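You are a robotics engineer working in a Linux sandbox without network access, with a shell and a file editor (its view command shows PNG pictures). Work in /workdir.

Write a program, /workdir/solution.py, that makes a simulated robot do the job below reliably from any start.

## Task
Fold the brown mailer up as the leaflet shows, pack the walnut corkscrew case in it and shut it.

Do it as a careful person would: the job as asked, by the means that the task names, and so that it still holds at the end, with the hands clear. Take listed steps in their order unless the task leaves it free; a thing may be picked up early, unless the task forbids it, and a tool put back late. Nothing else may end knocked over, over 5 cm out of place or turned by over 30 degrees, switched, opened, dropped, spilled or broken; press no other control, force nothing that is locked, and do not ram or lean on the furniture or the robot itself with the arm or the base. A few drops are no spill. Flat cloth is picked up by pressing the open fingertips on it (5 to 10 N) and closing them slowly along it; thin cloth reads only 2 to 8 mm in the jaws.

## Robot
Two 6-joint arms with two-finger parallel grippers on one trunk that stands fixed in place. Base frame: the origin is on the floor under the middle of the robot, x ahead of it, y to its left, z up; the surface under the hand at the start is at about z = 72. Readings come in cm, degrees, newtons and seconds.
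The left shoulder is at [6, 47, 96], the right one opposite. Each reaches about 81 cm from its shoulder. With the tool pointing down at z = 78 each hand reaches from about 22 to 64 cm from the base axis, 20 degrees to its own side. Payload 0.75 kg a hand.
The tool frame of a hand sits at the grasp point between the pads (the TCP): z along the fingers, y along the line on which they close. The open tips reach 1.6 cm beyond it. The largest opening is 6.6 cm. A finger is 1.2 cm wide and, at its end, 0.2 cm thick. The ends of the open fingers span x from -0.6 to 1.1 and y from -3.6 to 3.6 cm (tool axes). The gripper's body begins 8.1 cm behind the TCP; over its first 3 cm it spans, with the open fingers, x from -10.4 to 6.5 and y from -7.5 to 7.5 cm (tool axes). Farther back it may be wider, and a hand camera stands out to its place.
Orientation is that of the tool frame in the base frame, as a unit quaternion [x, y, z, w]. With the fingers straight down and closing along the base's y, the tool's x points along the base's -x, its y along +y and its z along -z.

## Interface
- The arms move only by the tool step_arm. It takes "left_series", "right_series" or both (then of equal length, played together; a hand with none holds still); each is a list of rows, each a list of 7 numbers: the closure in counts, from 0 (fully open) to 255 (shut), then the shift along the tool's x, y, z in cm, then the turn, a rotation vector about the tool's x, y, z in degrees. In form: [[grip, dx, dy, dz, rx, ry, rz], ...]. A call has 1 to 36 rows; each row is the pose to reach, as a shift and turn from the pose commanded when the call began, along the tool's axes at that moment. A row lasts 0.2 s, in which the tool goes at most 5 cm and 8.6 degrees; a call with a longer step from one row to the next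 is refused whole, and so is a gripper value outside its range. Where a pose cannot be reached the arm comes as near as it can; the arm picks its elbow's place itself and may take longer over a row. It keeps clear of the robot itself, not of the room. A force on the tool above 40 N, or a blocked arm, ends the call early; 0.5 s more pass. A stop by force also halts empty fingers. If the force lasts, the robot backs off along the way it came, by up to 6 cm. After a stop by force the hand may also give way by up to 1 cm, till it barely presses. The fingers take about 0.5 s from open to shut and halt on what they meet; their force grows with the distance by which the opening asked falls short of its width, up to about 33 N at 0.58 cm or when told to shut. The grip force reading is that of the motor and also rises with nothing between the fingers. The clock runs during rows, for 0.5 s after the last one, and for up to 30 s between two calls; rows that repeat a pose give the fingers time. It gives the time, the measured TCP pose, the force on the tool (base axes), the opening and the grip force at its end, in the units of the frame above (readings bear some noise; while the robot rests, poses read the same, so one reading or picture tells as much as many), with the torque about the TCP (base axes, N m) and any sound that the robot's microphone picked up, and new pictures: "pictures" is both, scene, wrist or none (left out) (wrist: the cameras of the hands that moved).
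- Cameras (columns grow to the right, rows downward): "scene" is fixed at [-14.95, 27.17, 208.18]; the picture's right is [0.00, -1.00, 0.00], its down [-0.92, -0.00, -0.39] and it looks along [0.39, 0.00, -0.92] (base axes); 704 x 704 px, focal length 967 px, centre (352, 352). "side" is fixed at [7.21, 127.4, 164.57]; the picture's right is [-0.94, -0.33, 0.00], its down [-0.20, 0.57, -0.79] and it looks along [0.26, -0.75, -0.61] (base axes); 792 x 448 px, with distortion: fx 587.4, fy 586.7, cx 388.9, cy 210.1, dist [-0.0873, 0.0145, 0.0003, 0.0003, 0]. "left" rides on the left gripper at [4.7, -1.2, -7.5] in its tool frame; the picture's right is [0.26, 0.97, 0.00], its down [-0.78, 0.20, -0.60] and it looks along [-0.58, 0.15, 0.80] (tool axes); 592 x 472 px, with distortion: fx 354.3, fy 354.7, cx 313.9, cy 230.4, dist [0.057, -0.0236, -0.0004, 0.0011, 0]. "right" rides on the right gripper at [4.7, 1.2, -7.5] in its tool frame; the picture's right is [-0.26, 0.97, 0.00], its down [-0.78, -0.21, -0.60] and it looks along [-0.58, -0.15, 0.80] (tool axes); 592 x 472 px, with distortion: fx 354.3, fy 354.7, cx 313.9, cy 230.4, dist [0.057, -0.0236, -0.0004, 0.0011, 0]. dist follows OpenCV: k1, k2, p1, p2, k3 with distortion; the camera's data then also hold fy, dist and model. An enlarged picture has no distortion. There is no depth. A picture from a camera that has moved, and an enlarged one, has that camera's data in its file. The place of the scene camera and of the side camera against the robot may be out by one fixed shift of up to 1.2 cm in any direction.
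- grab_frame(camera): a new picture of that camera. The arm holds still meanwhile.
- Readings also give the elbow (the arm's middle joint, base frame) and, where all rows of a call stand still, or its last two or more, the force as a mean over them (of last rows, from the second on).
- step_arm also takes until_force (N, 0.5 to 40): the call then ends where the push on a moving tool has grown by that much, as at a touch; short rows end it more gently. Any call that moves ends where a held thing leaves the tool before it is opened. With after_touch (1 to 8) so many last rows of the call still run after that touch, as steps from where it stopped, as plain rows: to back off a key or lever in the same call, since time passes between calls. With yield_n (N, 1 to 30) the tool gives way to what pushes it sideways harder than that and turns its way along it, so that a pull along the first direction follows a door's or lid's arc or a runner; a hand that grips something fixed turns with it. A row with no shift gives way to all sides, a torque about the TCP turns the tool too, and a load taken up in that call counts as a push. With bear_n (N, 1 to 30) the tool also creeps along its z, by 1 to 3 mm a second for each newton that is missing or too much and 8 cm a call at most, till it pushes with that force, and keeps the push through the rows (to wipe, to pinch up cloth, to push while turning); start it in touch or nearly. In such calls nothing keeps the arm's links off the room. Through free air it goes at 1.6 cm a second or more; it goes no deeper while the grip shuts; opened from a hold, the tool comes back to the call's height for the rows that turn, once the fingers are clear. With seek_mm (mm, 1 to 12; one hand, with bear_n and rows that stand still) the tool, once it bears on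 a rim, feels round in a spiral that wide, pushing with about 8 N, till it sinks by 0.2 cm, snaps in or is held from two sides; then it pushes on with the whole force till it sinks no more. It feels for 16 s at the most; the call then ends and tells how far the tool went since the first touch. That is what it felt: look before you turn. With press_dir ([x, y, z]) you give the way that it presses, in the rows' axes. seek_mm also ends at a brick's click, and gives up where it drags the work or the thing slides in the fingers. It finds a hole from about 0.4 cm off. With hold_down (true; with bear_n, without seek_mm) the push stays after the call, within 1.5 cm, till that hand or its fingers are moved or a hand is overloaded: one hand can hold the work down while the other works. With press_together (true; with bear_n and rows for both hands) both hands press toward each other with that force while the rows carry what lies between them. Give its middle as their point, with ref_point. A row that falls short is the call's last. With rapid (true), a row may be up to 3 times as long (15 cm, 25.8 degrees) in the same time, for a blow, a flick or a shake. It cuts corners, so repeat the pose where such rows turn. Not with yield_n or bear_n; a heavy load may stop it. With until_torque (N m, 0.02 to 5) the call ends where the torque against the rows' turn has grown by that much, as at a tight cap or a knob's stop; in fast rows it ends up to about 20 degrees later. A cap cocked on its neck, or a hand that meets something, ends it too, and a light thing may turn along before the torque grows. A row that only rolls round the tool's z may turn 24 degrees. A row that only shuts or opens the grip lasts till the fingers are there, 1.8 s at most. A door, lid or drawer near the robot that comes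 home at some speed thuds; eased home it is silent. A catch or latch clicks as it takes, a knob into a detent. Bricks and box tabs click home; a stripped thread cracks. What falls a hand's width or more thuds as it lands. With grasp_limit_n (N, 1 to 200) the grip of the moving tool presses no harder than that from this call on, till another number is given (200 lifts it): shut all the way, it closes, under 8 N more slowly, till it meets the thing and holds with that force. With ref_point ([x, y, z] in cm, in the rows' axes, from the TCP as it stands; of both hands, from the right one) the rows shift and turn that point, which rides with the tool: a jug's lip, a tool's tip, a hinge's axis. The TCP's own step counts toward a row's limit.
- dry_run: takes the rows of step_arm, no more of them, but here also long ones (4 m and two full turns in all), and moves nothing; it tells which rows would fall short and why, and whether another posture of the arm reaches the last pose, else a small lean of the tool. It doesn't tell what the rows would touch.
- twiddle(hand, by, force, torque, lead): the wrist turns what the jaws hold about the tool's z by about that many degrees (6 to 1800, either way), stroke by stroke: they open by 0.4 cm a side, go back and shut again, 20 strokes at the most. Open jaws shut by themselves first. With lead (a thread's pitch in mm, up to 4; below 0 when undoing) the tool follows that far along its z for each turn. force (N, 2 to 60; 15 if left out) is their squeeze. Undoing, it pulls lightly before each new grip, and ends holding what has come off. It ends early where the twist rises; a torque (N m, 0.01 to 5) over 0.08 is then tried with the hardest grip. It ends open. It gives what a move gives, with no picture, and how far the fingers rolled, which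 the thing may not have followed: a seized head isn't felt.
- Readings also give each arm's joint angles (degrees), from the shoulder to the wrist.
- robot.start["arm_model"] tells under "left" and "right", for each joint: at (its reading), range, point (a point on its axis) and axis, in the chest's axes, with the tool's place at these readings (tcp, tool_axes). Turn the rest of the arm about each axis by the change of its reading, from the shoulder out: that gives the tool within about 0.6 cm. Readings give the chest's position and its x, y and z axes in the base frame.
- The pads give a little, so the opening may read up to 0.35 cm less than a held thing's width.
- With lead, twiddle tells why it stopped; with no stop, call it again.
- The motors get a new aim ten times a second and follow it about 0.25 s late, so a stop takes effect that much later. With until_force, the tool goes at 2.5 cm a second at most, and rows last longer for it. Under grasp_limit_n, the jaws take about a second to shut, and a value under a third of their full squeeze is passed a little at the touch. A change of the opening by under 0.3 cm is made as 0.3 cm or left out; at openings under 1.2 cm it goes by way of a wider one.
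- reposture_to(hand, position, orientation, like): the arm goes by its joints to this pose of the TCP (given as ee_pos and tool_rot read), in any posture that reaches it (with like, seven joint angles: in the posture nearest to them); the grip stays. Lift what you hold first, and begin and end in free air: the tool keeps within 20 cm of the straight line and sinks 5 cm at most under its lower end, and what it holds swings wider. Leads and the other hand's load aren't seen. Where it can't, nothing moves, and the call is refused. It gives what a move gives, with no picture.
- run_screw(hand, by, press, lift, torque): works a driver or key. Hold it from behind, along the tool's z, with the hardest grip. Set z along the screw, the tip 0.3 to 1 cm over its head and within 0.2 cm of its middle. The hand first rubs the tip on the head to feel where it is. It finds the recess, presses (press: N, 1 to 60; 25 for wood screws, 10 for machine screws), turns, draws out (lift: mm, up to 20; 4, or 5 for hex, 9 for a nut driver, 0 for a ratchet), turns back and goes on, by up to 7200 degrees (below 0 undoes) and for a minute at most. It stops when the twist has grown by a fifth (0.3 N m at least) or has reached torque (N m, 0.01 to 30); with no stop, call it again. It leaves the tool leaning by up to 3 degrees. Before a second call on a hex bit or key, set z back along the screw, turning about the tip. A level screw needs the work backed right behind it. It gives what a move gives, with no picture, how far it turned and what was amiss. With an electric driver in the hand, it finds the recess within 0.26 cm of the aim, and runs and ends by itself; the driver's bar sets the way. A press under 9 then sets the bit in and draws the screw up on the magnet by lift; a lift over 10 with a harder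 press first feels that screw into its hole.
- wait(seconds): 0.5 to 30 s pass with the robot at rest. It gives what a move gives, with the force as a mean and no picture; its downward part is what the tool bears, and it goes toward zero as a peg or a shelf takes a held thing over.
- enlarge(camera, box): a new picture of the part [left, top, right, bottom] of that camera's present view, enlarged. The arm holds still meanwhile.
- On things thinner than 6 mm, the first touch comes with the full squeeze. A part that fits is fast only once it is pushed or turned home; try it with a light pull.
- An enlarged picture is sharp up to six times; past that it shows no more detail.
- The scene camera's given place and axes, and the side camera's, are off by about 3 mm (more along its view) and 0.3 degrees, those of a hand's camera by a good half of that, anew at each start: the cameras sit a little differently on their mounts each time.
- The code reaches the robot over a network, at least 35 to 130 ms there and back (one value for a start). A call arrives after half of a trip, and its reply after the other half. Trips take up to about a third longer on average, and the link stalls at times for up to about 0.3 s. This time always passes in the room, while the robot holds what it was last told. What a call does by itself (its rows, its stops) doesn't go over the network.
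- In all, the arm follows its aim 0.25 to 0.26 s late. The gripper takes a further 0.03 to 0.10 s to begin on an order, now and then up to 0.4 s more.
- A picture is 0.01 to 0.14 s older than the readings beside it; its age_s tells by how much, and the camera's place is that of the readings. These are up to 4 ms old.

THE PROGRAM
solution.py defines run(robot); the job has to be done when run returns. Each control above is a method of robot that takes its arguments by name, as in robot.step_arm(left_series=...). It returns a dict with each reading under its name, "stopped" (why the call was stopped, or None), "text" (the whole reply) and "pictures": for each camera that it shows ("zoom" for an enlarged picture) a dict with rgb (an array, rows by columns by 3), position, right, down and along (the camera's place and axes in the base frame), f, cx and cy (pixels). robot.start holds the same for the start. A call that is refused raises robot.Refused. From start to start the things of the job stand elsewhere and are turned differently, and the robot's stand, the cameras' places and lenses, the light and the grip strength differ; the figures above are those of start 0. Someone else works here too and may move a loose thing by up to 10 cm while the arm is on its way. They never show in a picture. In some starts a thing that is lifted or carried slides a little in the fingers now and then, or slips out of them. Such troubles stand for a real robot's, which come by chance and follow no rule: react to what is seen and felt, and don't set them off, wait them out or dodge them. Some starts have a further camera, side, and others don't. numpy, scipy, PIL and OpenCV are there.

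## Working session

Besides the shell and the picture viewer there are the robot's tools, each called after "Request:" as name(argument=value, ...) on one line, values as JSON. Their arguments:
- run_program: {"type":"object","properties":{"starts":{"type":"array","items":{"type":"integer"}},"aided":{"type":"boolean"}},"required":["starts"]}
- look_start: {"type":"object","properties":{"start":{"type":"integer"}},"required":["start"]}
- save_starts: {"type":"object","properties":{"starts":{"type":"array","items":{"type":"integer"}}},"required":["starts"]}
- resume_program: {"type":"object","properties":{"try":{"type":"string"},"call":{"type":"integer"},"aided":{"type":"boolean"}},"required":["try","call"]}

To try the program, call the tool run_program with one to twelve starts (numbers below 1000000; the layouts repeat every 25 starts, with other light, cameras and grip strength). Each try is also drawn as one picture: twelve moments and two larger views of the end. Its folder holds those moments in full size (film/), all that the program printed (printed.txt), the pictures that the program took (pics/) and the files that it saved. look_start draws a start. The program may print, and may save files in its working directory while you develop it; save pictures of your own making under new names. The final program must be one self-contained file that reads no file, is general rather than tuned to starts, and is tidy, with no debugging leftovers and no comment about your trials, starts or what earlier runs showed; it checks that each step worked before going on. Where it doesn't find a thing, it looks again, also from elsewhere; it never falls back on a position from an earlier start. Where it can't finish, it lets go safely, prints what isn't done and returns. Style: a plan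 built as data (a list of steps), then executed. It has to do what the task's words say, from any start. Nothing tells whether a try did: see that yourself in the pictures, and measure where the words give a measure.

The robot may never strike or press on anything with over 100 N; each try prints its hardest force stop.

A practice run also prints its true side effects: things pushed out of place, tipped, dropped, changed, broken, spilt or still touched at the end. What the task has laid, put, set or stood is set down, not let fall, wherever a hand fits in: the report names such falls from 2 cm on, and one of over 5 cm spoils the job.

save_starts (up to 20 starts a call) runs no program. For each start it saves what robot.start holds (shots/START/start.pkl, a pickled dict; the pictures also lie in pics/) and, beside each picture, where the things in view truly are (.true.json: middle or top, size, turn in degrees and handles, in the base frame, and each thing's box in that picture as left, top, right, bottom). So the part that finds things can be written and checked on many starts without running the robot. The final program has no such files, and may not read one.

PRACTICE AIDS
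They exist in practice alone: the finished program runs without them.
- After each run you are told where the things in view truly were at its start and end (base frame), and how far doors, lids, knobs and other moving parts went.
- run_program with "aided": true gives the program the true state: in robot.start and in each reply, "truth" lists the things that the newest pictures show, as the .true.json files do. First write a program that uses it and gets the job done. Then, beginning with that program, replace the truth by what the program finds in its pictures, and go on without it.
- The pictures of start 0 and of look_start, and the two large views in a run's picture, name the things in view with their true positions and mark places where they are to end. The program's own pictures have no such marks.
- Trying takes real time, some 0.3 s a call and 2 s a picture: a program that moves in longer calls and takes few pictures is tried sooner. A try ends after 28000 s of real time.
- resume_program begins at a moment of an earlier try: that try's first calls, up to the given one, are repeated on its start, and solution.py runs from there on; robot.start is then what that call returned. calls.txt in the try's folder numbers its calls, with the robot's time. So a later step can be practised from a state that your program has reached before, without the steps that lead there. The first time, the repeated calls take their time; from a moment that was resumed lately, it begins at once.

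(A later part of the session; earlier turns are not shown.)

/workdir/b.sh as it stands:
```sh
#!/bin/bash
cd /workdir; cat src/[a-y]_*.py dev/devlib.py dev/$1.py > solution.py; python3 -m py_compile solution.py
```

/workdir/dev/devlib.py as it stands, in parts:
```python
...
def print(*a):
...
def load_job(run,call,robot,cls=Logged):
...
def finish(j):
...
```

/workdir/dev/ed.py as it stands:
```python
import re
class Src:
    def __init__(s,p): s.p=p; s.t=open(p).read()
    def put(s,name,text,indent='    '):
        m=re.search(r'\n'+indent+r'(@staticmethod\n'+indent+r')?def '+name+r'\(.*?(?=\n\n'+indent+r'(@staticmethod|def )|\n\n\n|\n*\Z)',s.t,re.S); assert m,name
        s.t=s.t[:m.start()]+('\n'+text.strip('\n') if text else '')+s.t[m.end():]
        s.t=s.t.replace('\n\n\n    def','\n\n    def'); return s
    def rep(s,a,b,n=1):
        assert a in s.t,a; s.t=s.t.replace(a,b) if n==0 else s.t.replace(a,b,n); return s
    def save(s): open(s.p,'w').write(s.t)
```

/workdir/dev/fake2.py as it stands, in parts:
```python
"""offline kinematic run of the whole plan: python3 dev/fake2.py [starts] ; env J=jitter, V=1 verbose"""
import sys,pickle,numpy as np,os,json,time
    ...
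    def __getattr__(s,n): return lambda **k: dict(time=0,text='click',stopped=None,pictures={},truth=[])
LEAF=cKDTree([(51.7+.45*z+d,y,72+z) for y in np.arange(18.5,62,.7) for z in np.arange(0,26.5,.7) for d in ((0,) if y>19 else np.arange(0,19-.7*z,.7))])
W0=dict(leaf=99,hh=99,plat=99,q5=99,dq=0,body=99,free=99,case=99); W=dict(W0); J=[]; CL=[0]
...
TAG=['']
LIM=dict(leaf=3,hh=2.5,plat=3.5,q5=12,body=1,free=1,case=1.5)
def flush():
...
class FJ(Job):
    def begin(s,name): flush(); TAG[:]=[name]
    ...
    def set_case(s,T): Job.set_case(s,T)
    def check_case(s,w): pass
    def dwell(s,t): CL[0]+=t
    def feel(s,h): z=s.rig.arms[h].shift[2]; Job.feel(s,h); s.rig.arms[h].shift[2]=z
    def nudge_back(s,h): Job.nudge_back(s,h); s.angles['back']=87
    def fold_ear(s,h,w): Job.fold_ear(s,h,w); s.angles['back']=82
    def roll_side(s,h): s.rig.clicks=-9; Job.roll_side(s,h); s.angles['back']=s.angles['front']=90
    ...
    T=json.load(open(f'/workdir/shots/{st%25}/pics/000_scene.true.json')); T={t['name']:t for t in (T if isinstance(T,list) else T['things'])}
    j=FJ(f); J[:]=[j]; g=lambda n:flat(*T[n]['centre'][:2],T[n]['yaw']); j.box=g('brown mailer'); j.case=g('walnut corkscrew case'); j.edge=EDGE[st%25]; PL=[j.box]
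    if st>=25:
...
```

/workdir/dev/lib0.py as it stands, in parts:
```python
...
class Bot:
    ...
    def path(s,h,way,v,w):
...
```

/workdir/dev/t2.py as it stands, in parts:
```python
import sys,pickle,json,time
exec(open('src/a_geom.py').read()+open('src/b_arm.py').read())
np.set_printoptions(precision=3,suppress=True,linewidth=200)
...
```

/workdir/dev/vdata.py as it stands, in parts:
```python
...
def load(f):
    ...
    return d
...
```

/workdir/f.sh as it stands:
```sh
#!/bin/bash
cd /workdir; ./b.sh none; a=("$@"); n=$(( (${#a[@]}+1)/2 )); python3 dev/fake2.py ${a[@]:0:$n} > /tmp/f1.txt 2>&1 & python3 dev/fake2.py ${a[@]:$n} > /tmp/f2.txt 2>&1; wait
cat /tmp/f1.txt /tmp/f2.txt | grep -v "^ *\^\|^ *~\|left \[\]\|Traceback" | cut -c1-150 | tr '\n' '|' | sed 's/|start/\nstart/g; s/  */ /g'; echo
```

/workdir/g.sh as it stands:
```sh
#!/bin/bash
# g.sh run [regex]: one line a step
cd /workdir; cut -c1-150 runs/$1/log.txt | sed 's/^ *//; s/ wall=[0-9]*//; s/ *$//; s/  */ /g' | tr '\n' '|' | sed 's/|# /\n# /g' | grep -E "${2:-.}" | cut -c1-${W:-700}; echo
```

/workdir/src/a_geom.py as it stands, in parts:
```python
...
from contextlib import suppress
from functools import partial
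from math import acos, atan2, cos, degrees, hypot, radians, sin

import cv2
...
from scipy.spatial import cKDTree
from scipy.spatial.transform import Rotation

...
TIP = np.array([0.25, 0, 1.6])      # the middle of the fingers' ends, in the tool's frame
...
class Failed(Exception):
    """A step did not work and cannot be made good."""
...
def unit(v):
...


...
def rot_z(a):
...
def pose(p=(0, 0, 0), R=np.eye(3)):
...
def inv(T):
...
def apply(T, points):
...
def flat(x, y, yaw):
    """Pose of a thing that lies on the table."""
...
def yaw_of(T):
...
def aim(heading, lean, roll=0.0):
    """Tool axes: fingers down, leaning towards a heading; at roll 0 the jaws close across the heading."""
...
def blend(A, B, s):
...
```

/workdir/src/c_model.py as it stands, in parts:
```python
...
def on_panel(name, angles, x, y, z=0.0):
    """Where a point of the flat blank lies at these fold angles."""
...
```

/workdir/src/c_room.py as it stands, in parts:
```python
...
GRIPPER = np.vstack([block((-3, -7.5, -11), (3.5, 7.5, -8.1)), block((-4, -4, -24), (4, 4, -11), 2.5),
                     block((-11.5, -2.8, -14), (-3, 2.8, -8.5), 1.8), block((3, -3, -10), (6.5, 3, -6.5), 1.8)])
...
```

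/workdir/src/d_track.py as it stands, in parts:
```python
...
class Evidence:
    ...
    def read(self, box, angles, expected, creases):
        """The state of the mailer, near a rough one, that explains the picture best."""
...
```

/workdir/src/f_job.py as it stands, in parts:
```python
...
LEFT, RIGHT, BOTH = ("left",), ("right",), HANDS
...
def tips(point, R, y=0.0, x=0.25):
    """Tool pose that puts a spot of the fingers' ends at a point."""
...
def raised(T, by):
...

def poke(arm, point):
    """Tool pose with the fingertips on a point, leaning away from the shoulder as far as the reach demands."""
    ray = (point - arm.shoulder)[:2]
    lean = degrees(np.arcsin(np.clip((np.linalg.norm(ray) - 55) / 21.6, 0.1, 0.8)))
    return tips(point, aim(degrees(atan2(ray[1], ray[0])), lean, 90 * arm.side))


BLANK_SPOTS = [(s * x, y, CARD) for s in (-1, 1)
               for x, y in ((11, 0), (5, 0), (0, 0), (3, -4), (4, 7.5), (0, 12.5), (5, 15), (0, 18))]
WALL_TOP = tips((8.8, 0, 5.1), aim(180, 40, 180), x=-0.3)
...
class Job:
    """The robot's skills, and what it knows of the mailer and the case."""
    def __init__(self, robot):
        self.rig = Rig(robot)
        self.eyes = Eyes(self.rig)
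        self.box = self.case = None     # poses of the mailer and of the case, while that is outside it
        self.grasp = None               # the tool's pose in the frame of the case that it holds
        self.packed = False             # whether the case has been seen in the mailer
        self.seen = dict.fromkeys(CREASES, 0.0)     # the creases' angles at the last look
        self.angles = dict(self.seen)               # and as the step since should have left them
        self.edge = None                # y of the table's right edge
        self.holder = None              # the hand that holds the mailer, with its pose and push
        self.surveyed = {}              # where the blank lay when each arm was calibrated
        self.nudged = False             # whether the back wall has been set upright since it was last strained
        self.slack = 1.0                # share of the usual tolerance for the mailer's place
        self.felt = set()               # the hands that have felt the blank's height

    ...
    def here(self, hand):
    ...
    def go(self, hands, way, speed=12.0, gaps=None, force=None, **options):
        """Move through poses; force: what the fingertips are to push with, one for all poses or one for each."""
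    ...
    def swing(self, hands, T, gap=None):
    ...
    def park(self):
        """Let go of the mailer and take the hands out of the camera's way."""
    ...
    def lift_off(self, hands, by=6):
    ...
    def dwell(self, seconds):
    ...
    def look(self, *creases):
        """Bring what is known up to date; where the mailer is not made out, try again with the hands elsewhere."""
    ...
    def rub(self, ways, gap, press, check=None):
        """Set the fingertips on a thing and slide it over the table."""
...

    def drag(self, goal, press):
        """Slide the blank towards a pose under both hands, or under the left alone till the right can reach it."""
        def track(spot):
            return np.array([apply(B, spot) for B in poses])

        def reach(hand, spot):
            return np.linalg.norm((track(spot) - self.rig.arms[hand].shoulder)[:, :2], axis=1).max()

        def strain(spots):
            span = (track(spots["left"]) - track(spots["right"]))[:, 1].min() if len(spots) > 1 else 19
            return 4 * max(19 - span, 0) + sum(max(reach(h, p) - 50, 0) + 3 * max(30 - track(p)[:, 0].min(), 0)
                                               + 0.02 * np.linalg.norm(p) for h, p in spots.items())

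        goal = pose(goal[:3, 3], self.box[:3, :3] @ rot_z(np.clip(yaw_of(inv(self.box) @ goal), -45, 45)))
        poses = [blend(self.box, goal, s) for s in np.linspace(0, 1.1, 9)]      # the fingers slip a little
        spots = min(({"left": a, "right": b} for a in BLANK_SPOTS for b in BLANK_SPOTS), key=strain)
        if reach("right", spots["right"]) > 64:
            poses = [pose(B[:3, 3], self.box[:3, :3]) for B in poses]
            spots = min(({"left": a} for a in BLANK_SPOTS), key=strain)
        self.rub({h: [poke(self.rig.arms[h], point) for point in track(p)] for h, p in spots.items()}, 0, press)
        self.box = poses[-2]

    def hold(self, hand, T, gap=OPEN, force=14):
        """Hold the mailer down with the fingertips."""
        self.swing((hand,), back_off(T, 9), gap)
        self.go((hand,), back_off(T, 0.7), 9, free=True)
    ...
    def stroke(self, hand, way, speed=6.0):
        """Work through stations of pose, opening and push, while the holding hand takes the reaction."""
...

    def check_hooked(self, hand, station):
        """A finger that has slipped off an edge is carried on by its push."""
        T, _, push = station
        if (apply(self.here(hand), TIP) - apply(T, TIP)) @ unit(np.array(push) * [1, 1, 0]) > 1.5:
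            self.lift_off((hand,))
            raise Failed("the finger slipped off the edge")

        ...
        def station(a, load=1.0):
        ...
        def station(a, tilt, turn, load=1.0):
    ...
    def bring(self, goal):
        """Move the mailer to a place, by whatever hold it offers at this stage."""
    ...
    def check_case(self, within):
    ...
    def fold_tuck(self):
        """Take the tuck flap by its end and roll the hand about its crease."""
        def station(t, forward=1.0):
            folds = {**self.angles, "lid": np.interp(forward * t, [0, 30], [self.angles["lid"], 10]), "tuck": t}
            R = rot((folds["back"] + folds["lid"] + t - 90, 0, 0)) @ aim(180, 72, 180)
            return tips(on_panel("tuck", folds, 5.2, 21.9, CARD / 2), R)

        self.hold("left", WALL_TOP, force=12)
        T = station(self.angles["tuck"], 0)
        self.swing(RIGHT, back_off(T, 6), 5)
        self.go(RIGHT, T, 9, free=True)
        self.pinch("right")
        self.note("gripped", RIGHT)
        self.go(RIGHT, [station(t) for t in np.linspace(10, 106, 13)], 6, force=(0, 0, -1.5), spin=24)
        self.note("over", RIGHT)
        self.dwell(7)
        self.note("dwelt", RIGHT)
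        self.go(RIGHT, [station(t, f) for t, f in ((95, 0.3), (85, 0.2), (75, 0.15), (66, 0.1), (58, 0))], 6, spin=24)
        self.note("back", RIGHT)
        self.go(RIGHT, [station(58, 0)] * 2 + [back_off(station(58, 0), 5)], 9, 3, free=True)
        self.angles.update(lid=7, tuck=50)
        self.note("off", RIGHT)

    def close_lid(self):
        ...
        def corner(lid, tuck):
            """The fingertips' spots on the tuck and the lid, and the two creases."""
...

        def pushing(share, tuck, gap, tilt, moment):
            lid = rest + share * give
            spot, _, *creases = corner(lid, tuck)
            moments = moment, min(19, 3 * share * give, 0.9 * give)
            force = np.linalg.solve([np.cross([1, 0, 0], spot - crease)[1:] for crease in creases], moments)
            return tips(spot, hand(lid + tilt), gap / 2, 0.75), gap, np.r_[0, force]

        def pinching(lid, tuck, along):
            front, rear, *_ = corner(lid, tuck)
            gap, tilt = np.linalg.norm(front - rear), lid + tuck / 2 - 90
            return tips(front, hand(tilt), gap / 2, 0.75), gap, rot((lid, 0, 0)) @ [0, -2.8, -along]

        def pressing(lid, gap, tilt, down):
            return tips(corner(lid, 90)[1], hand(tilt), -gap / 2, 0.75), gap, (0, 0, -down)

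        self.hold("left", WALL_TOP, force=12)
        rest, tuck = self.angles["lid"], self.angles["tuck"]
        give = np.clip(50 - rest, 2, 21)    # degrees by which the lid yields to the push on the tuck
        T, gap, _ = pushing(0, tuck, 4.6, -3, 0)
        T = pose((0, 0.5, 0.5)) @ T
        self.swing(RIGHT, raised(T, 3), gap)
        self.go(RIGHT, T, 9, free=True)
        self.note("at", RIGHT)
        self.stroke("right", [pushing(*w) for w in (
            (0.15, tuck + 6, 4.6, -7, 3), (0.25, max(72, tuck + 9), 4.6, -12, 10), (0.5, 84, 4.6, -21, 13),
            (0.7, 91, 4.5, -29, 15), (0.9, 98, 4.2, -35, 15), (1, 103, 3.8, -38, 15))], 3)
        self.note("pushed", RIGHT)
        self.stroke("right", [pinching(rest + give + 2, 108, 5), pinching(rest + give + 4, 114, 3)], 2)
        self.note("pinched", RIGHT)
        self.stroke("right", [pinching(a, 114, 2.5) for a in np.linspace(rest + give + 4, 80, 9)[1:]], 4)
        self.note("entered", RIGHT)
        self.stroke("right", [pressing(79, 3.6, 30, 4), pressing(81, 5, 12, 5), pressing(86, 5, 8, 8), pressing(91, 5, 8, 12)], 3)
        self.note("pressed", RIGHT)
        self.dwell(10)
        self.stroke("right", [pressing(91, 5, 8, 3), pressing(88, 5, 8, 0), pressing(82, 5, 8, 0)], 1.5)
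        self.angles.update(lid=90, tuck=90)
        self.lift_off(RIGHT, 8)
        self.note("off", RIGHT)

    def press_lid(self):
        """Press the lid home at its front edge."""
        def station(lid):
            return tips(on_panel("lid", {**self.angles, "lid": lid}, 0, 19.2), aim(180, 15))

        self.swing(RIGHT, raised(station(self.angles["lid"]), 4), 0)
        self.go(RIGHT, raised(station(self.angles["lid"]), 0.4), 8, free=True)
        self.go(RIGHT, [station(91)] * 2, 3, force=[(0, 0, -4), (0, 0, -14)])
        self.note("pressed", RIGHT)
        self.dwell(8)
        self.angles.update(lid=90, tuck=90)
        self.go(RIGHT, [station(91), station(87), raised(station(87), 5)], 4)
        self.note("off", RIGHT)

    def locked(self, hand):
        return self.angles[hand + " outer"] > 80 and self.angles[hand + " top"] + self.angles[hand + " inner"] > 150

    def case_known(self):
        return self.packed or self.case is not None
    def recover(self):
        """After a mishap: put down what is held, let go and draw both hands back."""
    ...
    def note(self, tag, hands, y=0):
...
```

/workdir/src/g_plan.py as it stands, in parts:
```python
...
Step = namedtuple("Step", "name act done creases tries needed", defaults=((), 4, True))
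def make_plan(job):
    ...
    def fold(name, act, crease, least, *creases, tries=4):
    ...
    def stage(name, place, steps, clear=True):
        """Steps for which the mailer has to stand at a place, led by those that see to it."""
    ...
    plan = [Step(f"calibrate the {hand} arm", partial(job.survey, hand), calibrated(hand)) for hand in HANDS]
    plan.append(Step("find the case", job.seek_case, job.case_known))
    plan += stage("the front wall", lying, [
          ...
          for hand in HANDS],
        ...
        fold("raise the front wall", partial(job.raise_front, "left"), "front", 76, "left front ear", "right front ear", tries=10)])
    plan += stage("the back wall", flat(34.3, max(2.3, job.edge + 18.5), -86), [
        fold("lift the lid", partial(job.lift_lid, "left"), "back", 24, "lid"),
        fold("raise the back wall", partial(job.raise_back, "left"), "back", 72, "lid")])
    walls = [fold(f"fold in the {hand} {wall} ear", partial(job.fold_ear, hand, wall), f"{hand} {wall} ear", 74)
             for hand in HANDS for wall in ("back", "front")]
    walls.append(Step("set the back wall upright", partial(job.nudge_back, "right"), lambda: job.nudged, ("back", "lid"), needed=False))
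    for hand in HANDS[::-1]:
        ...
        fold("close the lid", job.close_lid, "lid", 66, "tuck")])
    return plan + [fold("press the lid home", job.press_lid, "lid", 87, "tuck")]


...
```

```bash
cd /workdir && python3 - <<'E'
import sys; sys.path.insert(0,'dev')
from ed import Src
s=Src('src/f_job.py')
s.put('poke','''
def poke(arm, point):
    """Tool pose with the fingertips on a point; near the shoulder the hand leans towards it, or an outward push would jam."""
    ray = (point - arm.shoulder)[:2]
    lean = np.interp(np.linalg.norm(ray), [36, 57, 72], [-20, 6, 52])
    return tips(point, aim(degrees(atan2(ray[1], ray[0])), lean, 90 * arm.side))
''','')
s.put('drag','''
    def drag(self, goal, press):
        """Slide the blank towards a pose under both hands, or under the left alone till the right can reach it."""
        def tracks(hand):
            return [np.array([poke(self.rig.arms[hand], apply(B, spot)) for B in poses]) for spot in BLANK_SPOTS]

        def reach(hand, track):
            return np.linalg.norm(track[:, :2] @ np.r_[TIP, 1] - self.rig.arms[hand].shoulder[:2], axis=1)

        def strain(ways):
            tip = {h: track @ np.r_[TIP, 1] for h, track in ways.items()}
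            between = (ways["left"] - ways["right"]) @ (0, 0, -11, 1) if len(ways) > 1 else np.full((1, 2), 21)
            return 4 * max(21 - (between[:, 1] + 0.2 * np.abs(between[:, 0])).min(), 0) + sum(
                max(reach(h, track).max() - 50, 0) + 0.5 * max(38 - reach(h, track).min(), 0) + 3 * max(30 - tip[h][:, 0].min(), 0)
                + 0.02 * np.linalg.norm(tip[h][0, :3] - self.box[:3, 3]) for h, track in ways.items())

        goal = pose(goal[:3, 3], self.box[:3, :3] @ rot_z(np.clip(yaw_of(inv(self.box) @ goal), -45, 45)))
        poses = [blend(self.box, goal, s) for s in np.linspace(0, 1.1, 9)]      # the fingers slip a little
        ways = min(({"left": a, "right": b} for a, b in product(tracks("left"), tracks("right"))), key=strain)
        if reach("right", ways["right"]).max() > 64:
            poses = [pose(B[:3, 3], self.box[:3, :3]) for B in poses]
            ways = min(({"left": a} for a in tracks("left")), key=strain)
        self.rub({h: list(track) for h, track in ways.items()}, 0, press)
        self.box = poses[-2]
''')
s.put('check_hooked','''
    def miss(self, hand, station):
        """By how much the fingertips have fallen short of a station."""
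        return apply(station[0], TIP) - apply(self.here(hand), TIP)

    def check_hooked(self, hand, station):
        """A finger that has slipped off an edge is carried on by its push."""
        if self.miss(hand, station) @ unit(np.array(station[2]) * [1, 1, 0]) < -1.5:
            self.lift_off((hand,))
            raise Failed("the finger slipped off the edge")
''')
s.rep('''        def pushing(share, tuck, gap, tilt, moment):
            lid = rest + share * give
            spot, _, *creases = corner(lid, tuck)
            moments = moment, min(19, 3 * share * give, 0.9 * give)
''','''        def pushing(share, tuck, gap, tilt):
            lid, tuck = rest + share * give, max(tuck, bent + 18 * min(share, 0.5))
            spot, _, *creases = corner(lid, tuck)
            moments = np.interp(tuck - bent, [0, 22, 41], [0, 10, 15]), min(19, 3 * share * give, 0.9 * give)
''')
s.rep('''        rest, tuck = self.angles["lid"], self.angles["tuck"]
''','''        rest, bent = self.angles["lid"], self.angles["tuck"]
''').rep("pushing(0, tuck, 4.6, -3, 0)","pushing(0, bent, 4.6, -3)")
s.rep('''        self.stroke("right", [pushing(*w) for w in (
            (0.15, tuck + 6, 4.6, -7, 3), (0.25, max(72, tuck + 9), 4.6, -12, 10), (0.5, 84, 4.6, -21, 13),
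            (0.7, 91, 4.5, -29, 15), (0.9, 98, 4.2, -35, 15), (1, 103, 3.8, -38, 15))], 3)
        self.note("pushed", RIGHT)
        self.stroke("right", [pinching(rest + give + 2, 108, 5), pinching(rest + give + 4, 114, 3)], 2)
        self.note("pinched", RIGHT)
''','''        trim = np.zeros(3)      # the tuck holds the lid by its spring, so it must not be folded too far
        for way in ([pushing(0.15, bent + 6, 4.6, -7), pushing(0.25, 72, 4.6, -12), pushing(0.5, 84, 4.6, -21)],
                    [pushing(0.7, 91, 4.5, -29), pushing(0.9, 98, 4.2, -35)],
                    [pushing(1, 103, 3.8, -38), pinching(rest + give + 2, 108, 5)], [pinching(rest + give + 4, 114, 3)]):
            self.stroke("right", [(pose(trim) @ T, gap, push) for T, gap, push in way], 2.5)
            trim += np.clip(self.miss("right", way[-1]), -0.5, 0.5) * [0, 0.8, 0.8]
            self.note("pushed", RIGHT)
''')
s.rep("pressing(86, 5, 8, 8), pressing(91, 5, 8, 12)]","pressing(86, 5.5, 0, 8), pressing(91, 5.5, -3, 12)]")
s.rep("[pressing(91, 5, 8, 3), pressing(88, 5, 8, 0), pressing(82, 5, 8, 0)]","[pressing(91, 5.5, -3, 3), pressing(88, 5.5, -3, 0), pressing(82, 5.5, -3, 0)]")
s.save()
Src('src/a_geom.py').rep("from functools import partial\n","from functools import partial\nfrom itertools import product\n").save()
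f=open('dev/fake2.py').read()
import re
f=f.replace(f[f.index("LEAF=cKDTree"):f.index("W0=dict")],"""LP=np.array([(x,-9.65+.553*z+d,z) for x in np.arange(-21,21.1,.7) for z in np.arange(0,26.6,.7) for d in ((0,) if x<20.9 else np.arange(0,19.3-.728*z,.7))]); LF=np.load('/workdir/dev/leaf.npy'); LEAF=None
""").replace("    j=FJ(f);","    LEAF=cKDTree(apply(flat(*LF[st%25,1:4]),LP)); j=FJ(f);").replace("LIM=dict(leaf=3","LIM=dict(leaf=2")
open('dev/fake2.py','w').write(f)
E
time ./f.sh 5 10 12 14 22 9 17 4
```

```text
start 5 [ 43. -11.] 38 -23.0| 175s raise the front wall q5=9.7 free=0.7 dq=21| 623s raise the left outer wall free=0.6| 662s roll in the left inner wall free=0.6| 704s set the mailer square for the lid free=0.6| left None 862s cpu 19
start 10 [ 61. -13.] -160 -33.5| 51s set the mailer square for the front wall leaf=0.1| 159s raise the front wall q5=10.2 free=0.7 dq=20| 225s lift the lid leaf=1.5| 265s raise the back wall leaf=0.8| 330s fold in the left back ear leaf=0.4| 607s raise the left outer wall free=0.6| 647s roll in the left inner wall free=0.6| 688s set the mailer square for the lid free=0.6| left None 846s cpu 21
start 12 [ 44. -10.] 173 -28.0| 69s set the mailer square for the front wall leaf=1.2| 177s raise the front wall q5=9.3 free=0.7 dq=21| 625s raise the left outer wall free=0.6| 665s roll in the left inner wall free=0.6| 707s set the mailer square for the lid free=0.6| left None 864s cpu 22
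start 14 [ 53. -17.] 91 -28.5| 68s set the mailer square for the front wall hh=2.5| 176s raise the front wall q5=10.1 free=0.7 dq=21| 624s raise the left outer wall free=0.6| 663s roll in the left inner wall free=0.6| 705s set the mailer square for the lid free=0.6| left None 863s cpu 22
start 22 [ 43. -14.] 23 -26.5| 175s raise the front wall q5=10.1 free=0.7 dq=21| 346s fold in the left back ear leaf=1.5| 623s raise the left outer wall free=0.6| 662s roll in the left inner wall free=0.6| 704s set the mailer square for the lid free=0.6| left None 862s cpu 21
start 9 [ 44. -14.] -29 -21.75| 187s raise the front wall q5=10.3 free=0.7 dq=20| 635s raise the left outer wall free=0.6| 675s roll in the left inner wall free=0.6| 717s set the mailer square for the lid free=0.6| left None 874s cpu 21
start 17 [50. 2.] 177 -13.5| pull| 201s raise the front wall q5=9.8 free=0.7 dq=22| 647s raise the left outer wall free=0.6| 687s roll in the left inner wall free=0.6| 728s set the mailer square for the lid free=0.6| left None 886s cpu 19
start 4 [ 47. -16.] 52 -28.0| 66s set the mailer square for the front wall leaf=1.0| 146s raise the front wall q5=9.7 free=0.7 dq=20| 594s raise the left outer wall free=0.6| 633s roll in the left inner wall free=0.6| 675s set the mailer square for the lid free=0.6| left None 833s cpu 20|
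real	1m25.335s
user	2m43.099s
sys	0m0.210s
```

```bash
cd /workdir && python3 - <<'E'
import sys; sys.path.insert(0,'dev')
from ed import Src
s=Src('src/f_job.py')
s.rep("3 * max(30 - tip[h][:, 0].min(), 0)\n                + 0.02","\n                3 * max(np.abs(tip[h][:, 0] - 38).max() - 8, 0) + 0.02").rep("0) + \n                3 * max","0)\n                + 3 * max")
s.put('press_lid','''
    def press_lid(self):
        """Press the lid home at its front edge, and leave it time to show whether it stays."""
        def station(lid):
            return tips(on_panel("lid", {**self.angles, "lid": lid}, 0, 18.8), aim(180, 15))

        self.swing(RIGHT, raised(station(self.angles["lid"] - 5), 4), 0)
        self.go(RIGHT, raised(station(self.angles["lid"] - 5), 0.2), 8, free=True)
        self.go(RIGHT, [station(91)] * 2, 3, force=[(0, 0, -4), (0, 0, -14)])
        self.note("pressed", RIGHT)
        self.dwell(25)
        self.angles.update(lid=90, tuck=90)
        self.go(RIGHT, [station(91), station(87), raised(station(87), 5)], 4)
        self.note("off", RIGHT)
        self.dwell(20)
        self.pressed = True
        self.note("off", RIGHT)
''')
s.rep("        self.slack = 1.0  ","        self.pressed = False            # whether the lid has been pressed home since it was last closed\n        self.slack = 1.0  ")
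s.rep("""        self.hold("left", WALL_TOP, force=12)
        rest, bent""","""        self.hold("left", WALL_TOP, force=12)
        self.pressed = False
        rest, bent""")
s.save()
g=Src('src/g_plan.py')
g.rep('''    return plan + [fold("press the lid home", job.press_lid, "lid", 87, "tuck")]''','''    return plan + [Step("press the lid home", job.press_lid, lambda: job.pressed and job.angles["lid"] >= 87, ("lid", "tuck"))]''')
g.rep('''    plan += stage("the back wall",''','''    ears = [fold(f"fold in the {hand} {wall} ear", partial(job.fold_ear, hand, wall), f"{hand} {wall} ear", 74)
            for hand in HANDS for wall in ("back", "front")]
    plan += stage("the back wall",''')
g.rep('''"back", 72, "lid")])
    walls = [fold(f"fold in the {hand} {wall} ear", partial(job.fold_ear, hand, wall), f"{hand} {wall} ear", 74)
             for hand in HANDS for wall in ("back", "front")]
    walls.append(Step("set the back wall upright", partial(job.nudge_back, "right"), lambda: job.nudged, ("back", "lid"), needed=False))''','''"back", 72, "lid"), ears[0]])
    walls = ears[1:] + [
        Step("set the back wall upright", partial(job.nudge_back, "right"), lambda: job.nudged, ("back", "lid"), needed=False)]''')
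g.save()
E
grep -n "def strain" -A8 src/f_job.py; ./f.sh 10 12 14 4 1 15
```

```text
221:        def strain(ways):
222-            tip = {h: track @ np.r_[TIP, 1] for h, track in ways.items()}
223-            between = (ways["left"] - ways["right"]) @ (0, 0, -11, 1) if len(ways) > 1 else np.full((1, 2), 21)
224-            return 4 * max(21 - (between[:, 1] + 0.2 * np.abs(between[:, 0])).min(), 0) + sum(
225-                max(reach(h, track).max() - 50, 0) + 0.5 * max(38 - reach(h, track).min(), 0)
226-                + 3 * max(np.abs(tip[h][:, 0] - 38).max() - 8, 0) + 0.02 * np.linalg.norm(tip[h][0, :3] - self.box[:3, 3]) for h, track in ways.items())
227-
228-        goal = pose(goal[:3, 3], self.box[:3, :3] @ rot_z(np.clip(yaw_of(inv(self.box) @ goal), -45, 45)))
229-        poses = [blend(self.box, goal, s) for s in np.linspace(0, 1.1, 9)]      # the fingers slip a little
start 10 [ 61. -13.] -160 -33.5| 161s raise the front wall q5=10.2 free=0.7 dq=20| 226s lift the lid leaf=1.5| 267s raise the back wall leaf=0.8| 609s raise the left outer wall free=0.6| 648s roll in the left inner wall free=0.6| 690s set the mailer square for the lid free=0.6| left None 905s cpu 20
start 12 [ 44. -10.] 173 -28.0| 68s set the mailer square for the front wall hh=1.7| 176s raise the front wall q5=9.3 free=0.7 dq=21| 624s raise the left outer wall free=0.6| 664s roll in the left inner wall free=0.6| 706s set the mailer square for the lid free=0.6| left None 920s cpu 21
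start 14 [ 53. -17.] 91 -28.5| 68s set the mailer square for the front wall hh=2.5| 176s raise the front wall q5=10.1 free=0.7 dq=21| 624s raise the left outer wall free=0.6| 664s roll in the left inner wall free=0.6| 705s set the mailer square for the lid free=0.6| left None 920s cpu 23
start 4 [ 47. -16.] 52 -28.0| 66s set the mailer square for the front wall hh=0.3| 146s raise the front wall q5=9.7 free=0.7 dq=20| 594s raise the left outer wall free=0.6| 634s roll in the left inner wall free=0.6| 675s set the mailer square for the lid free=0.6| left None 890s cpu 19
start 1 [ 45. -15.] 155 -22.75| 147s raise the front wall q5=10.6 free=0.7 dq=21| 595s raise the left outer wall free=0.6| 634s roll in the left inner wall free=0.6| 676s set the mailer square for the lid free=0.6| left None 891s cpu 19
start 15 [53. 1.] -71 -12.25| pull| 184s raise the front wall hh=2.5 q5=7.6 free=0.5 dq=26| 631s raise the left outer wall free=0.6| 670s roll in the left inner wall free=0.6| 713s set the mailer square for the lid free=0.6| left None 927s cpu 20|
```

```bash
cd /workdir && python3 - <<'E'
import sys; sys.path.insert(0,'dev')
from ed import Src
s=Src('src/f_job.py')
s.put('drag','''
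    def drag(self, goal, press):
        """Slide the blank towards a pose under both hands, or under the left alone till the right can reach it."""
        def ways(hand):
            """For each spot on the blank the hand's poses, their greatest reach, and how awkward they are."""
            for spot in BLANK_SPOTS:
                points = np.array([apply(B, spot) for B in poses])
                reach = np.linalg.norm((points - self.rig.arms[hand].shoulder)[:, :2], axis=1)
                strain = max(reach.max() - 50, 0) + 0.5 * max(38 - reach.min(), 0) + 3 * max(np.abs(points[:, 0] - 38).max() - 8, 0)
                yield Way([poke(self.rig.arms[hand], p) for p in points], reach.max(), strain + 0.02 * np.linalg.norm(spot))

        def strain(pair):
            both = list(zip(*(way.poses[::4] for way in pair)))
            span = min(L[1, 3] - R[1, 3] for L, R in both)
            room = min(cdist(apply(L, GRIPPER[::5]), apply(R, GRIPPER[::5])).min() for L, R in both)
            return sum(way.strain for way in pair) + 4 * max(17 - span, 0) + 6 * max(5.5 - room, 0)

        goal = pose(goal[:3, 3], self.box[:3, :3] @ rot_z(np.clip(yaw_of(inv(self.box) @ goal), -45, 45)))
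        poses = [blend(self.box, goal, s) for s in np.linspace(0, 1.1, 9)]      # the fingers slip a little
        chosen = min(product(ways("left"), ways("right")), key=strain)
        if chosen[1].reach > 64:
            poses = [pose(B[:3, 3], self.box[:3, :3]) for B in poses]
            chosen = [min(ways("left"), key=lambda way: way.strain)]
        self.rub({hand: way.poses for hand, way in zip(HANDS, chosen)}, 0, press)
        self.box = poses[-2]
''')
s.rep("BLANK_SPOTS = [",'Way = namedtuple("Way", "poses reach strain")\nBLANK_SPOTS = [')
s.save()
Src('src/a_geom.py').rep("from scipy.spatial.transform","from scipy.spatial.distance import cdist\nfrom scipy.spatial.transform").save()
f=open('dev/fake2.py').read()
f=f.replace("    def check_case(s,w): pass","""    def check_case(s,w): pass
    def rub(s,ways,*a):
        if V or os.environ.get('DRAG'): print('   rub',*[f"{h[0]}{apply(inv(s.box)@w[0],TIP)[:2].round().astype(int)} r{np.linalg.norm((w[0][:3,3]-s.rig.arms[h].shoulder)[:2]):.0f}-{np.linalg.norm((w[-1][:3,3]-s.rig.arms[h].shoulder)[:2]):.0f}" for h,w in ways.items()])
        Job.rub(s,ways,*a)
    def feel(s,h): pass""").replace("    def feel(s,h): z=","    def feel(s,h):\n        if os.environ.get('DRAG'): flush(); raise SystemExit\n        z=")
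open('dev/fake2.py','w').write(f)
E
time DRAG=1 ./f.sh $(seq 0 24) | sed 's/FAILED.*//; s/set the mailer square for the front wall//'
```

```text
start 0 [53. -7.] 40 -17.75| rub l[-11 0] r39-46 r[11 0] r51-52| 
start 1 [ 45. -15.] 155 -22.75| rub l[-11 0] r43-45 r[11 0] r54-51| 
start 2 [ 58. -11.] 57 -23.25| rub l[-11 0] r41-46 r[11 0] r46-52| 
start 3 [ 51. -14.] -172 -28.75| rub l[-11 0] r37-46 r[11 0] r60-51| 
start 4 [ 47. -16.] 52 -28.0| rub l[-11 0] r39-46 r[11 0] r50-52| 
start 5 [ 43. -11.] 38 -23.0| rub l[-11 0] r31-46 r[11 0] r53-52| 
start 6 [57. -0.] -151 -13.0| pull| rub r[21 21] r69-63| rub l[-5 0] r37-49| 
start 7 [ 44. -10.] -134 -18.25| rub l[-11 0] r37-46 r[11 0] r54-51| 
start 8 [ 40. -18.] -24 -29.0| rub l[-11 0] r41-45 r[11 0] r57-51| 
start 9 [ 44. -14.] -29 -21.75| rub l[-5 15] r35-47 r[ 3 -4] r62-56| rub l[-5 15] r45-58 r[11 0] r61-53| rub l[-11 0] r43-45 r[11 0] r54-51| 
start 10 [ 61. -13.] -160 -33.5| rub l[-11 0] r47-45 r[11 0] r40-53| 
start 11 [56. -8.] -121 -19.0| rub l[-11 0] r34-46 r[11 0] r63-50| 
start 12 [ 44. -10.] 173 -28.0| rub l[-11 0] r30-47 r[11 0] r59-51| 68s  plat=1.8| 
start 13 [ 56. -11.] 104 -23.5| pull| rub r[22 19] r61-59| rub l[-11 0] r40-46 r[11 0] r53-51| 
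start 14 [ 53. -17.] 91 -28.5| rub l[-11 0] r38-46 r[11 0] r45-52| 68s  hh=2.5| 
start 15 [53. 1.] -71 -12.25| pull| rub r[21 15] r67-60| rub l[-5 0] r38-49| 
start 16 [50. -5.] 175 -22.75| rub l[-11 0] r38-46 r[11 0] r56-51| 
start 17 [50. 2.] 177 -13.5| pull| rub r[25 7] r66-62| rub l[-5 0] r37-50| rub l[-11 0] r43-44 r[11 0] r54-52| 
start 18 [ 55. -16.] -177 -28.0| rub l[-11 0] r39-46 r[11 0] r54-51| 
start 19 [ 59. -12.] 161 -18.25| pull| rub r[17 32] r64-61| rub l[-11 0] r39-46 r[11 0] r56-51| 
start 20 [ 49. -10.] -103 -22.0| rub l[-11 0] r40-46 r[11 0] r53-52| 
start 21 [ 46. -10.] -119 -22.5| rub l[-11 0] r36-46 r[11 0] r55-51| 
start 22 [ 43. -14.] 23 -26.5| rub l[-11 0] r34-46 r[11 0] r55-51| 
start 23 [ 59. -12.] 135 -28.25| pull| rub r[29 11] r64-58| rub l[-11 0] r39-46 r[11 0] r58-51| 
start 24 [59. -5.] 19 -23.0| rub l[-11 0] r37-46 r[11 0] r54-51| 
real	0m26.694s
user	0m50.915s
sys	0m0.253s
```

```bash
cd /workdir && cat dev/e43.py | head -20; cat > dev/e44.py <<'E'
def run(robot):
    t=robot.start['time']
    if t<100:
        j=load_job('083_start30',50,robot)
        for k in range(2):
            try: j.begin('drag'); j.bring(flat(37.8,4.5,-90)); j.park()
            except Failed as e: j.recover()
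            j.look()
        return
    j=load_job('083_start48',525 if t<1150 else 561,robot); j.pressed=False
    finish(j)
E
./b.sh e44
```

```text
A,Bc=.85,-.3
def trial(self,name,seq,N=9,side=0.2,X=6):
    """seq: (corner, tilt, heading, lean, lift, up) ; the first is the catch"""
    hand='left'; B=truth_box(self.rig.reply)[0]; self.box=self.D@B
    level=tips((1.2,4.5,CARD),aim(180,37,180),x=-0.3)
    if self.holder and apart(self.holder[1],self.world('right',level))[0]>1.2: self.let_go()
    if not self.holder: self.note=lambda *a:0; self.hold('right',level,force=13)
    push=N*unit([side,1,0]); c,t,h,l,_,_=seq[0]; T=tips((X,-9.95,0),rot_y(t)@aim(h,l,90),-3.3,c); out=[]
    outside = pose(-0.8 * unit(push)) @ T
    self.swing((hand,), raised(outside, 7), OPEN); self.go((hand,), raised(outside, 0.5), 9, free=True)
    way = [(outside, OPEN, (0, 0, -5))] + [(P, OPEN, s * push - [0, 0, down]) for P, s, down in ((outside, 0.3, 3), (outside, 0.7, 3), (T, 0.7, 3), (T, 1, 3), (T, 1, 3))]
    for k,(c,t,h,l,z,up) in enumerate(seq):
        p=apply(T,(c,-3.3,1.6)); R=rot_y(t)@aim(h,l,90); T1=tips(p+(0,0,z),R,-3.3,c); u0=way[-1][2][2] if way else u0
        way+=[(blend(T,T1,s),OPEN,push+(0,0,u0+s*(up-u0))) for s in np.linspace(0,1,5 if apart(T,T1)[1]>1 or z>.3 else 3)[1:]]; T=T1; u0=up
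        self.stroke(hand,way,2.5); way=[]; e=apply(self.here(hand),TIP)-apply(T,TIP); F=truth_box(self.rig.reply)
        out.append(f"({e[0]:.1f},{e[1]:.1f},{e[2]:.1f}){F[1].get('front',0):.0f}"); ok=e[1]<1.5
        if not ok: break
    say(name,'OK ' if ok and F[1]['front']>4 else 'BAD',*out,where(truth_box(self.rig.reply)[0]))
    here=self.here(hand); self.stroke(hand,[(pose((0,-1,0))@T if ok else raised(here,1),OPEN,(0,0,0)),(pose((0,-1,3))@T,OPEN,(0,0,0))],6)
V=[('low',dict(side=.1,seq=[(A,0,81,5.5,0,-2),(Bc,20,81,5.5,0,-1),(A,20,98,6.5,0.05,1.5),(A,18,98,6.5,.5,4)])),
```

Request:
resume_program(try="083_start30", call=50, aided=true)

```text
start 30: the program ran to its end; ended at 100 s after 20 calls; force stops 0; side effects: none; picture: runs/084_start30/film.png
truly, at the start (base frame, cm): brown mailer middle [26.6, 11.9, 72.1], turned -83.0 degrees; walnut corkscrew case middle [42.8, -10.9, 73.4], turned 38.0 degrees; brown mailer inside top [27.0, 11.9, 72.3], turned -83.0 degrees; brown mailer left lid wing middle [40.3, 23.1, 72.1], turned to 0.0 degrees (shut 90.0, open 0.0); brown mailer left back ear middle [32.6, 23.4, 72.1], turned to 0.0 degrees (shut 90.0, open 0.0); brown mailer lid middle [41.4, 13.7, 72.1], turned to -0.0 degrees (shut 90.0, open 0.0); brown mailer left outer wall middle [25.2, 23.0, 72.1], turned to -0.0 degrees (shut 90.0, open 0.0); brown mailer left wall top middle [24.8, 25.7, 72.1], turned to -0.0 degrees (shut 90.0, open 0.0); brown mailer back wall middle [34.1, 12.8, 72.1], turned to -0.0 degrees (shut 90.0, open 0.0); brown mailer left inner wall middle [24.5, 28.4, 72.1], turned to 0.0 degrees (shut 90.0, open 0.0); brown mailer tuck flap middle [48.4, 14.6, 72.1], turned to 0.0 degrees (shut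 90.0, open 0.0); brown mailer left front ear middle [17.9, 21.5, 72.1], turned to -0.0 degrees (shut 90.0, open 0.0); brown mailer right lid wing middle [42.7, 4.4, 72.1], turned to 0.0 degrees (shut 90.0, open 0.0); brown mailer right back ear middle [35.3, 2.2, 72.1], turned to 0.0 degrees (shut 90.0, open 0.0); brown mailer front wall middle [19.1, 10.9, 72.1], turned to 0.0 degrees (shut 90.0, open 0.0); mailer leaflet middle [64.2, 45.6, 85.3], turned -93.0 degrees
truly, at the end (base frame, cm): brown mailer middle [37.1, 4.7, 72.2], turned -90.0 degrees; walnut corkscrew case middle [60.5, -19.0, 73.4], turned 0.0 degrees; brown mailer inside top [37.5, 4.7, 72.3], turned -90.0 degrees; brown mailer left inner wall middle [37.2, 21.4, 72.2], turned to -0.0 degrees (shut 90.0, open 0.0); brown mailer left wall top middle [37.1, 18.7, 72.2], turned to 0.5 degrees (shut 90.0, open 0.0); brown mailer left front ear middle [29.7, 15.4, 72.2], turned to 0.1 degrees (shut 90.0, open 0.0); brown mailer left outer wall middle [37.1, 16.0, 72.2], turned to -0.0 degrees (shut 90.0, open 0.0); grooved oak batten middle [43.0, 59.0, 81.1], turned -90.0 degrees; brown mailer right inner wall middle [37.0, -11.9, 72.2], turned to -0.0 degrees (shut 90.0, open 0.0); brown mailer left back ear middle [44.5, 15.4, 72.2], turned to 0.1 degrees (shut 90.0, open 0.0); grooved oak batten middle [50.0, 59.0, 81.1], turned -90.0 degrees; brown mailer right wall top middle [37.0, -9.3, 72.2], turned to 0.5 degrees (shut 90.0, open 0.0); oval beech biscuit middle [29.3, 61.6, 73.7], turned -90.0 degrees; oval beech biscuit middle [24.9, 61.6, 73.7], turned -90.0 degrees; oval beech biscuit middle [33.7, 61.6, 73.7], turned -90.0 degrees; brown mailer right front ear middle [29.6, -6.0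, 72.2], turned to 0.0 degrees (shut 90.0, open 0.0)
truly, parts that move: brown mailer left lid wing turns from 90 (shut) to 0 (open) degrees: 0 at the start, 0 to 0.2 on the way, 0.2 at the end; brown mailer left back ear turns from 90 (shut) to 0 (open) degrees: 0 at the start, 0 to 0.1 on the way, 0.1 at the end; brown mailer lid turns from 90 (shut) to 0 (open) degrees: -0 at the start, -0 to -0 on the way, -0 at the end; brown mailer left outer wall turns from 90 (shut) to 0 (open) degrees: -0 at the start, -0 to -0 on the way, -0 at the end; brown mailer left wall top turns from 90 (shut) to 0 (open) degrees: -0 at the start, -0 to 0.5 on the way, 0.5 at the end; brown mailer back wall turns from 90 (shut) to 0 (open) degrees: -0 at the start, -0 to -0 on the way, 0 at the end; brown mailer left inner wall turns from 90 (shut) to 0 (open) degrees: 0 at the start, 0 to 0 on the way, -0 at the end; brown mailer tuck flap turns from 90 (shut) to 0 (open) degrees: 0 at the start, 0 to 0 on the way, -0 at the end
```

```bash
cd /workdir && ./g.sh 084_start30
```

```text
# drag t=58 call=51|=> @39.6,3.7 -87
# drag t=81 call=61|=> @37.5,4.9 -90|
```

Request:
resume_program(try="083_start48", call=525, aided=true)

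```text
start 48: the program ran to its end; ended at 1247 s after 39 calls; force stops 0; side effects: none; picture: runs/085_start48/film.png
truly, at the start (base frame, cm): brown mailer middle [36.8, 9.0, 72.1], turned -62.0 degrees; walnut corkscrew case middle [59.2, -11.9, 73.4], turned 135.0 degrees; brown mailer inside top [37.2, 9.2, 72.3], turned -62.0 degrees; brown mailer left back ear middle [38.4, 21.9, 72.1], turned to 0.0 degrees (shut 90.0, open 0.0); brown mailer left lid wing middle [45.8, 24.3, 72.1], turned to 0.0 degrees (shut 90.0, open 0.0); brown mailer back wall middle [43.5, 12.5, 72.1], turned to -0.0 degrees (shut 90.0, open 0.0); brown mailer left outer wall middle [31.6, 18.9, 72.1], turned to -0.0 degrees (shut 90.0, open 0.0); brown mailer lid middle [50.1, 15.9, 72.1], turned to -0.0 degrees (shut 90.0, open 0.0); brown mailer left wall top middle [30.3, 21.4, 72.1], turned to -0.0 degrees (shut 90.0, open 0.0); brown mailer left inner wall middle [29.1, 23.7, 72.1], turned to 0.0 degrees (shut 90.0, open 0.0); brown mailer tuck flap middle [56.3, 19.2, 72.1], turned to 0.0 degrees (shut 90.0, open 0.0); brown mailer left front ear middle [25.3, 15.0, 72.1], turned to -0.0 degrees (shut 90.0, open 0.0); brown mailer front wall middle [30.2, 5.5, 72.1], turned to 0.0 degrees (shut 90.0, open 0.0); brown mailer right lid wing middle [54.5, 7.7, 72.1], turned to 0.0 degrees (shut 90.0, open 0.0); brown mailer right back ear middle [48.4, 3.0, 72.1], turned to 0.0 degrees (shut 90.0, open 0.0); brown mailer right outer wall middle [42.1, -1.0, 72.1], turned to -0.0 degrees (shut 90.0, open 0.0)
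truly, at the end (base frame, cm): brown mailer middle [39.4, 0.2, 72.1], turned -98.0 degrees; walnut corkscrew case middle [39.8, -0.2, 73.7], turned -99.0 degrees; brown mailer inside top [39.8, 0.2, 72.3], turned -98.0 degrees; grooved oak batten middle [48.0, 54.0, 81.1], turned -90.0 degrees; brown mailer left wall top middle [40.6, 8.7, 77.0], turned to 81.8 degrees (shut 90.0, open 0.0); brown mailer right wall top middle [38.2, -8.2, 77.0], turned to 81.9 degrees (shut 90.0, open 0.0); brown mailer left front ear middle [37.7, 9.1, 74.4], turned to 89.5 degrees (shut 90.0, open 0.0); oval beech biscuit middle [29.9, 56.6, 73.7], turned -90.0 degrees; oval beech biscuit middle [34.3, 56.6, 73.7], turned -90.0 degrees; brown mailer left outer wall middle [40.6, 9.0, 74.6], turned to 89.5 degrees (shut 90.0, open 0.0); brown mailer left inner wall middle [40.5, 8.3, 74.7], turned to 97.3 degrees (shut 90.0, open 0.0); brown mailer left lid wing middle [40.5, 7.6, 75.0], turned to 98.8 degrees (shut 90.0, open 0.0); oval beech biscuit middle [38.7, 56.6, 73.7], turned -90.0 degrees; brown mailer right outer wall middle [38.2, -8.5, 74.6], turned to 89.5 degrees (shut 90.0, open 0.0); brown mailer right front ear middle [35.3, -7.8, 74.4], turned to 89.4 degrees (shut 90.0, open 0.0); brown mailer right inner wall middle [38.3, -7.8, 74.7], turned to 97.2 degrees (shut 90.0, open 0.0)
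truly, parts that move: brown mailer left back ear turns from 90 (shut) to 0 (open) degrees: 0 at the start, -30.6 to 153.5 on the way, 89.4 at the end; brown mailer left lid wing turns from 90 (shut) to 0 (open) degrees: 0 at the start, -1 to 172 on the way, 98.8 at the end; brown mailer back wall turns from 90 (shut) to 0 (open) degrees: -0 at the start, -0 to 149 on the way, 91.3 at the end; brown mailer left outer wall turns from 90 (shut) to 0 (open) degrees: -0 at the start, -0 to 90.7 on the way, 89.5 at the end; brown mailer lid turns from 90 (shut) to 0 (open) degrees: -0 at the start, -8.7 to 91.4 on the way, 91.4 at the end; brown mailer left wall top turns from 90 (shut) to 0 (open) degrees: -0 at the start, -4.6 to 98.8 on the way, 81.8 at the end; brown mailer left inner wall turns from 90 (shut) to 0 (open) degrees: 0 at the start, -7.2 to 106.1 on the way, 97.3 at the end; brown mailer tuck flap turns from 90 (shut) to 0 (open) degrees: 0 at the start, -2.7 to 130.2 on the way, 88.1 at the end
```

```bash
cd /workdir && W=2500 ./g.sh 085_start48
```

```text
# close the lid t=1115 call=526|held L(-0.2 -0.0 -0.2) g6.6 F20 B=90 F=90 lid=1 ri=97 @40.5,0.8 -92|at R(-0.1 -0.2 -0.3) g4.6 F5 H(-0.2 -0.0 -0.2)F19 B=90 F=90 lid=1 ri=97 @40.5,0.8 -92|pushed R(0.2 -0.1 -0.1) g4.6 F8 H(-0.2 0.0 -0.2)F20 B=91 F=90 lid=14 ri=97 tuck=88 @40.5,0.8 -92|pushed R(0.6 0.5 -0.7) g4.1 F9 H(-0.2 -0.0 -0.2)F17 B=91 F=90 lid=14 ri=97 tuck=119 @40.5,0.8 -92|pushed R(1.1 0.9 -1.0) g3.3 F22 H(-0.2 -0.0 -0.2)F20 B=92 F=90 lid=17 ri=97 tuck=126 @40.3,0.7 -93|TXT stopped in row 3 (right hand): the held thing left the tool; the commanded pose is now the measured one|pushed R(1.0 0.7 -0.2) g2.9 F11 H(-0.3 0.0 -0.3)F18 B=92 F=90 lid=15 ri=97 tuck=124 @39.4,0.3 -99 t2|entered R(-0.3 -0.3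 0.9) g2.9 F7 H(-0.8 -0.0 -0.6)F13 B=91 F=90 lid=69 tuck=128 @39.4,0.4 -98|pressed R(0.3 0.0 0.1) g5.6 F11 H(-0.7 -0.0 -0.6)F14 F=89 lid=87 ri=97 tuck=93 @39.5,0.4 -98|off H(-0.7 -0.0 -0.6)F14 B=91 F=89 lid=88 ri=97 tuck=92 @39.5,0.3 -98|=> lid=92 tuck=82 @39.0,0.9 -98
# press the lid home t=1181 call=551|pressed R(0.4 -0.1 -0.4) g0.0 F17 B=91 F=89 lid=91 ri=97 tuck=88 @39.4,0.3 -98|off B=91 F=89 lid=91 ri=97 tuck=88 @39.4,0.2 -98|off B=91 F=89 lid=91 ri=97 tuck=88 @39.4,0.2 -98|=> @38.9,0.7 -98|LEFT None t=1247|
```

```bash
cd /workdir && python3 - <<'E'
import sys; sys.path.insert(0,'dev')
from ed import Src
s=Src('src/f_job.py')
s.rep("np.linspace(0, 1.1, 9)]","np.linspace(0, 1.04, 9)]").rep("        self.box = poses[-2]\n","        self.box = poses[-1]\n")
s.rep("pinching(rest + give + 2, 108, 5)], [pinching(rest + give + 4, 114, 3)]","pinching(rest + give + 2, 107, 5)], [pinching(rest + give + 4, 111, 3)]").rep("pinching(a, 114, 2.5)","pinching(a, 111, 2.5)")
s.rep('''        self.hold("left", WALL_TOP, force=12)
        self.pressed''','''        self.hold("left", WALL_TOP, force=14)
        self.pressed''')
s.save()
E
cat dev/all.py; ./b.sh all; cp -r src src_bak_1230
```

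```text
(no output)
```

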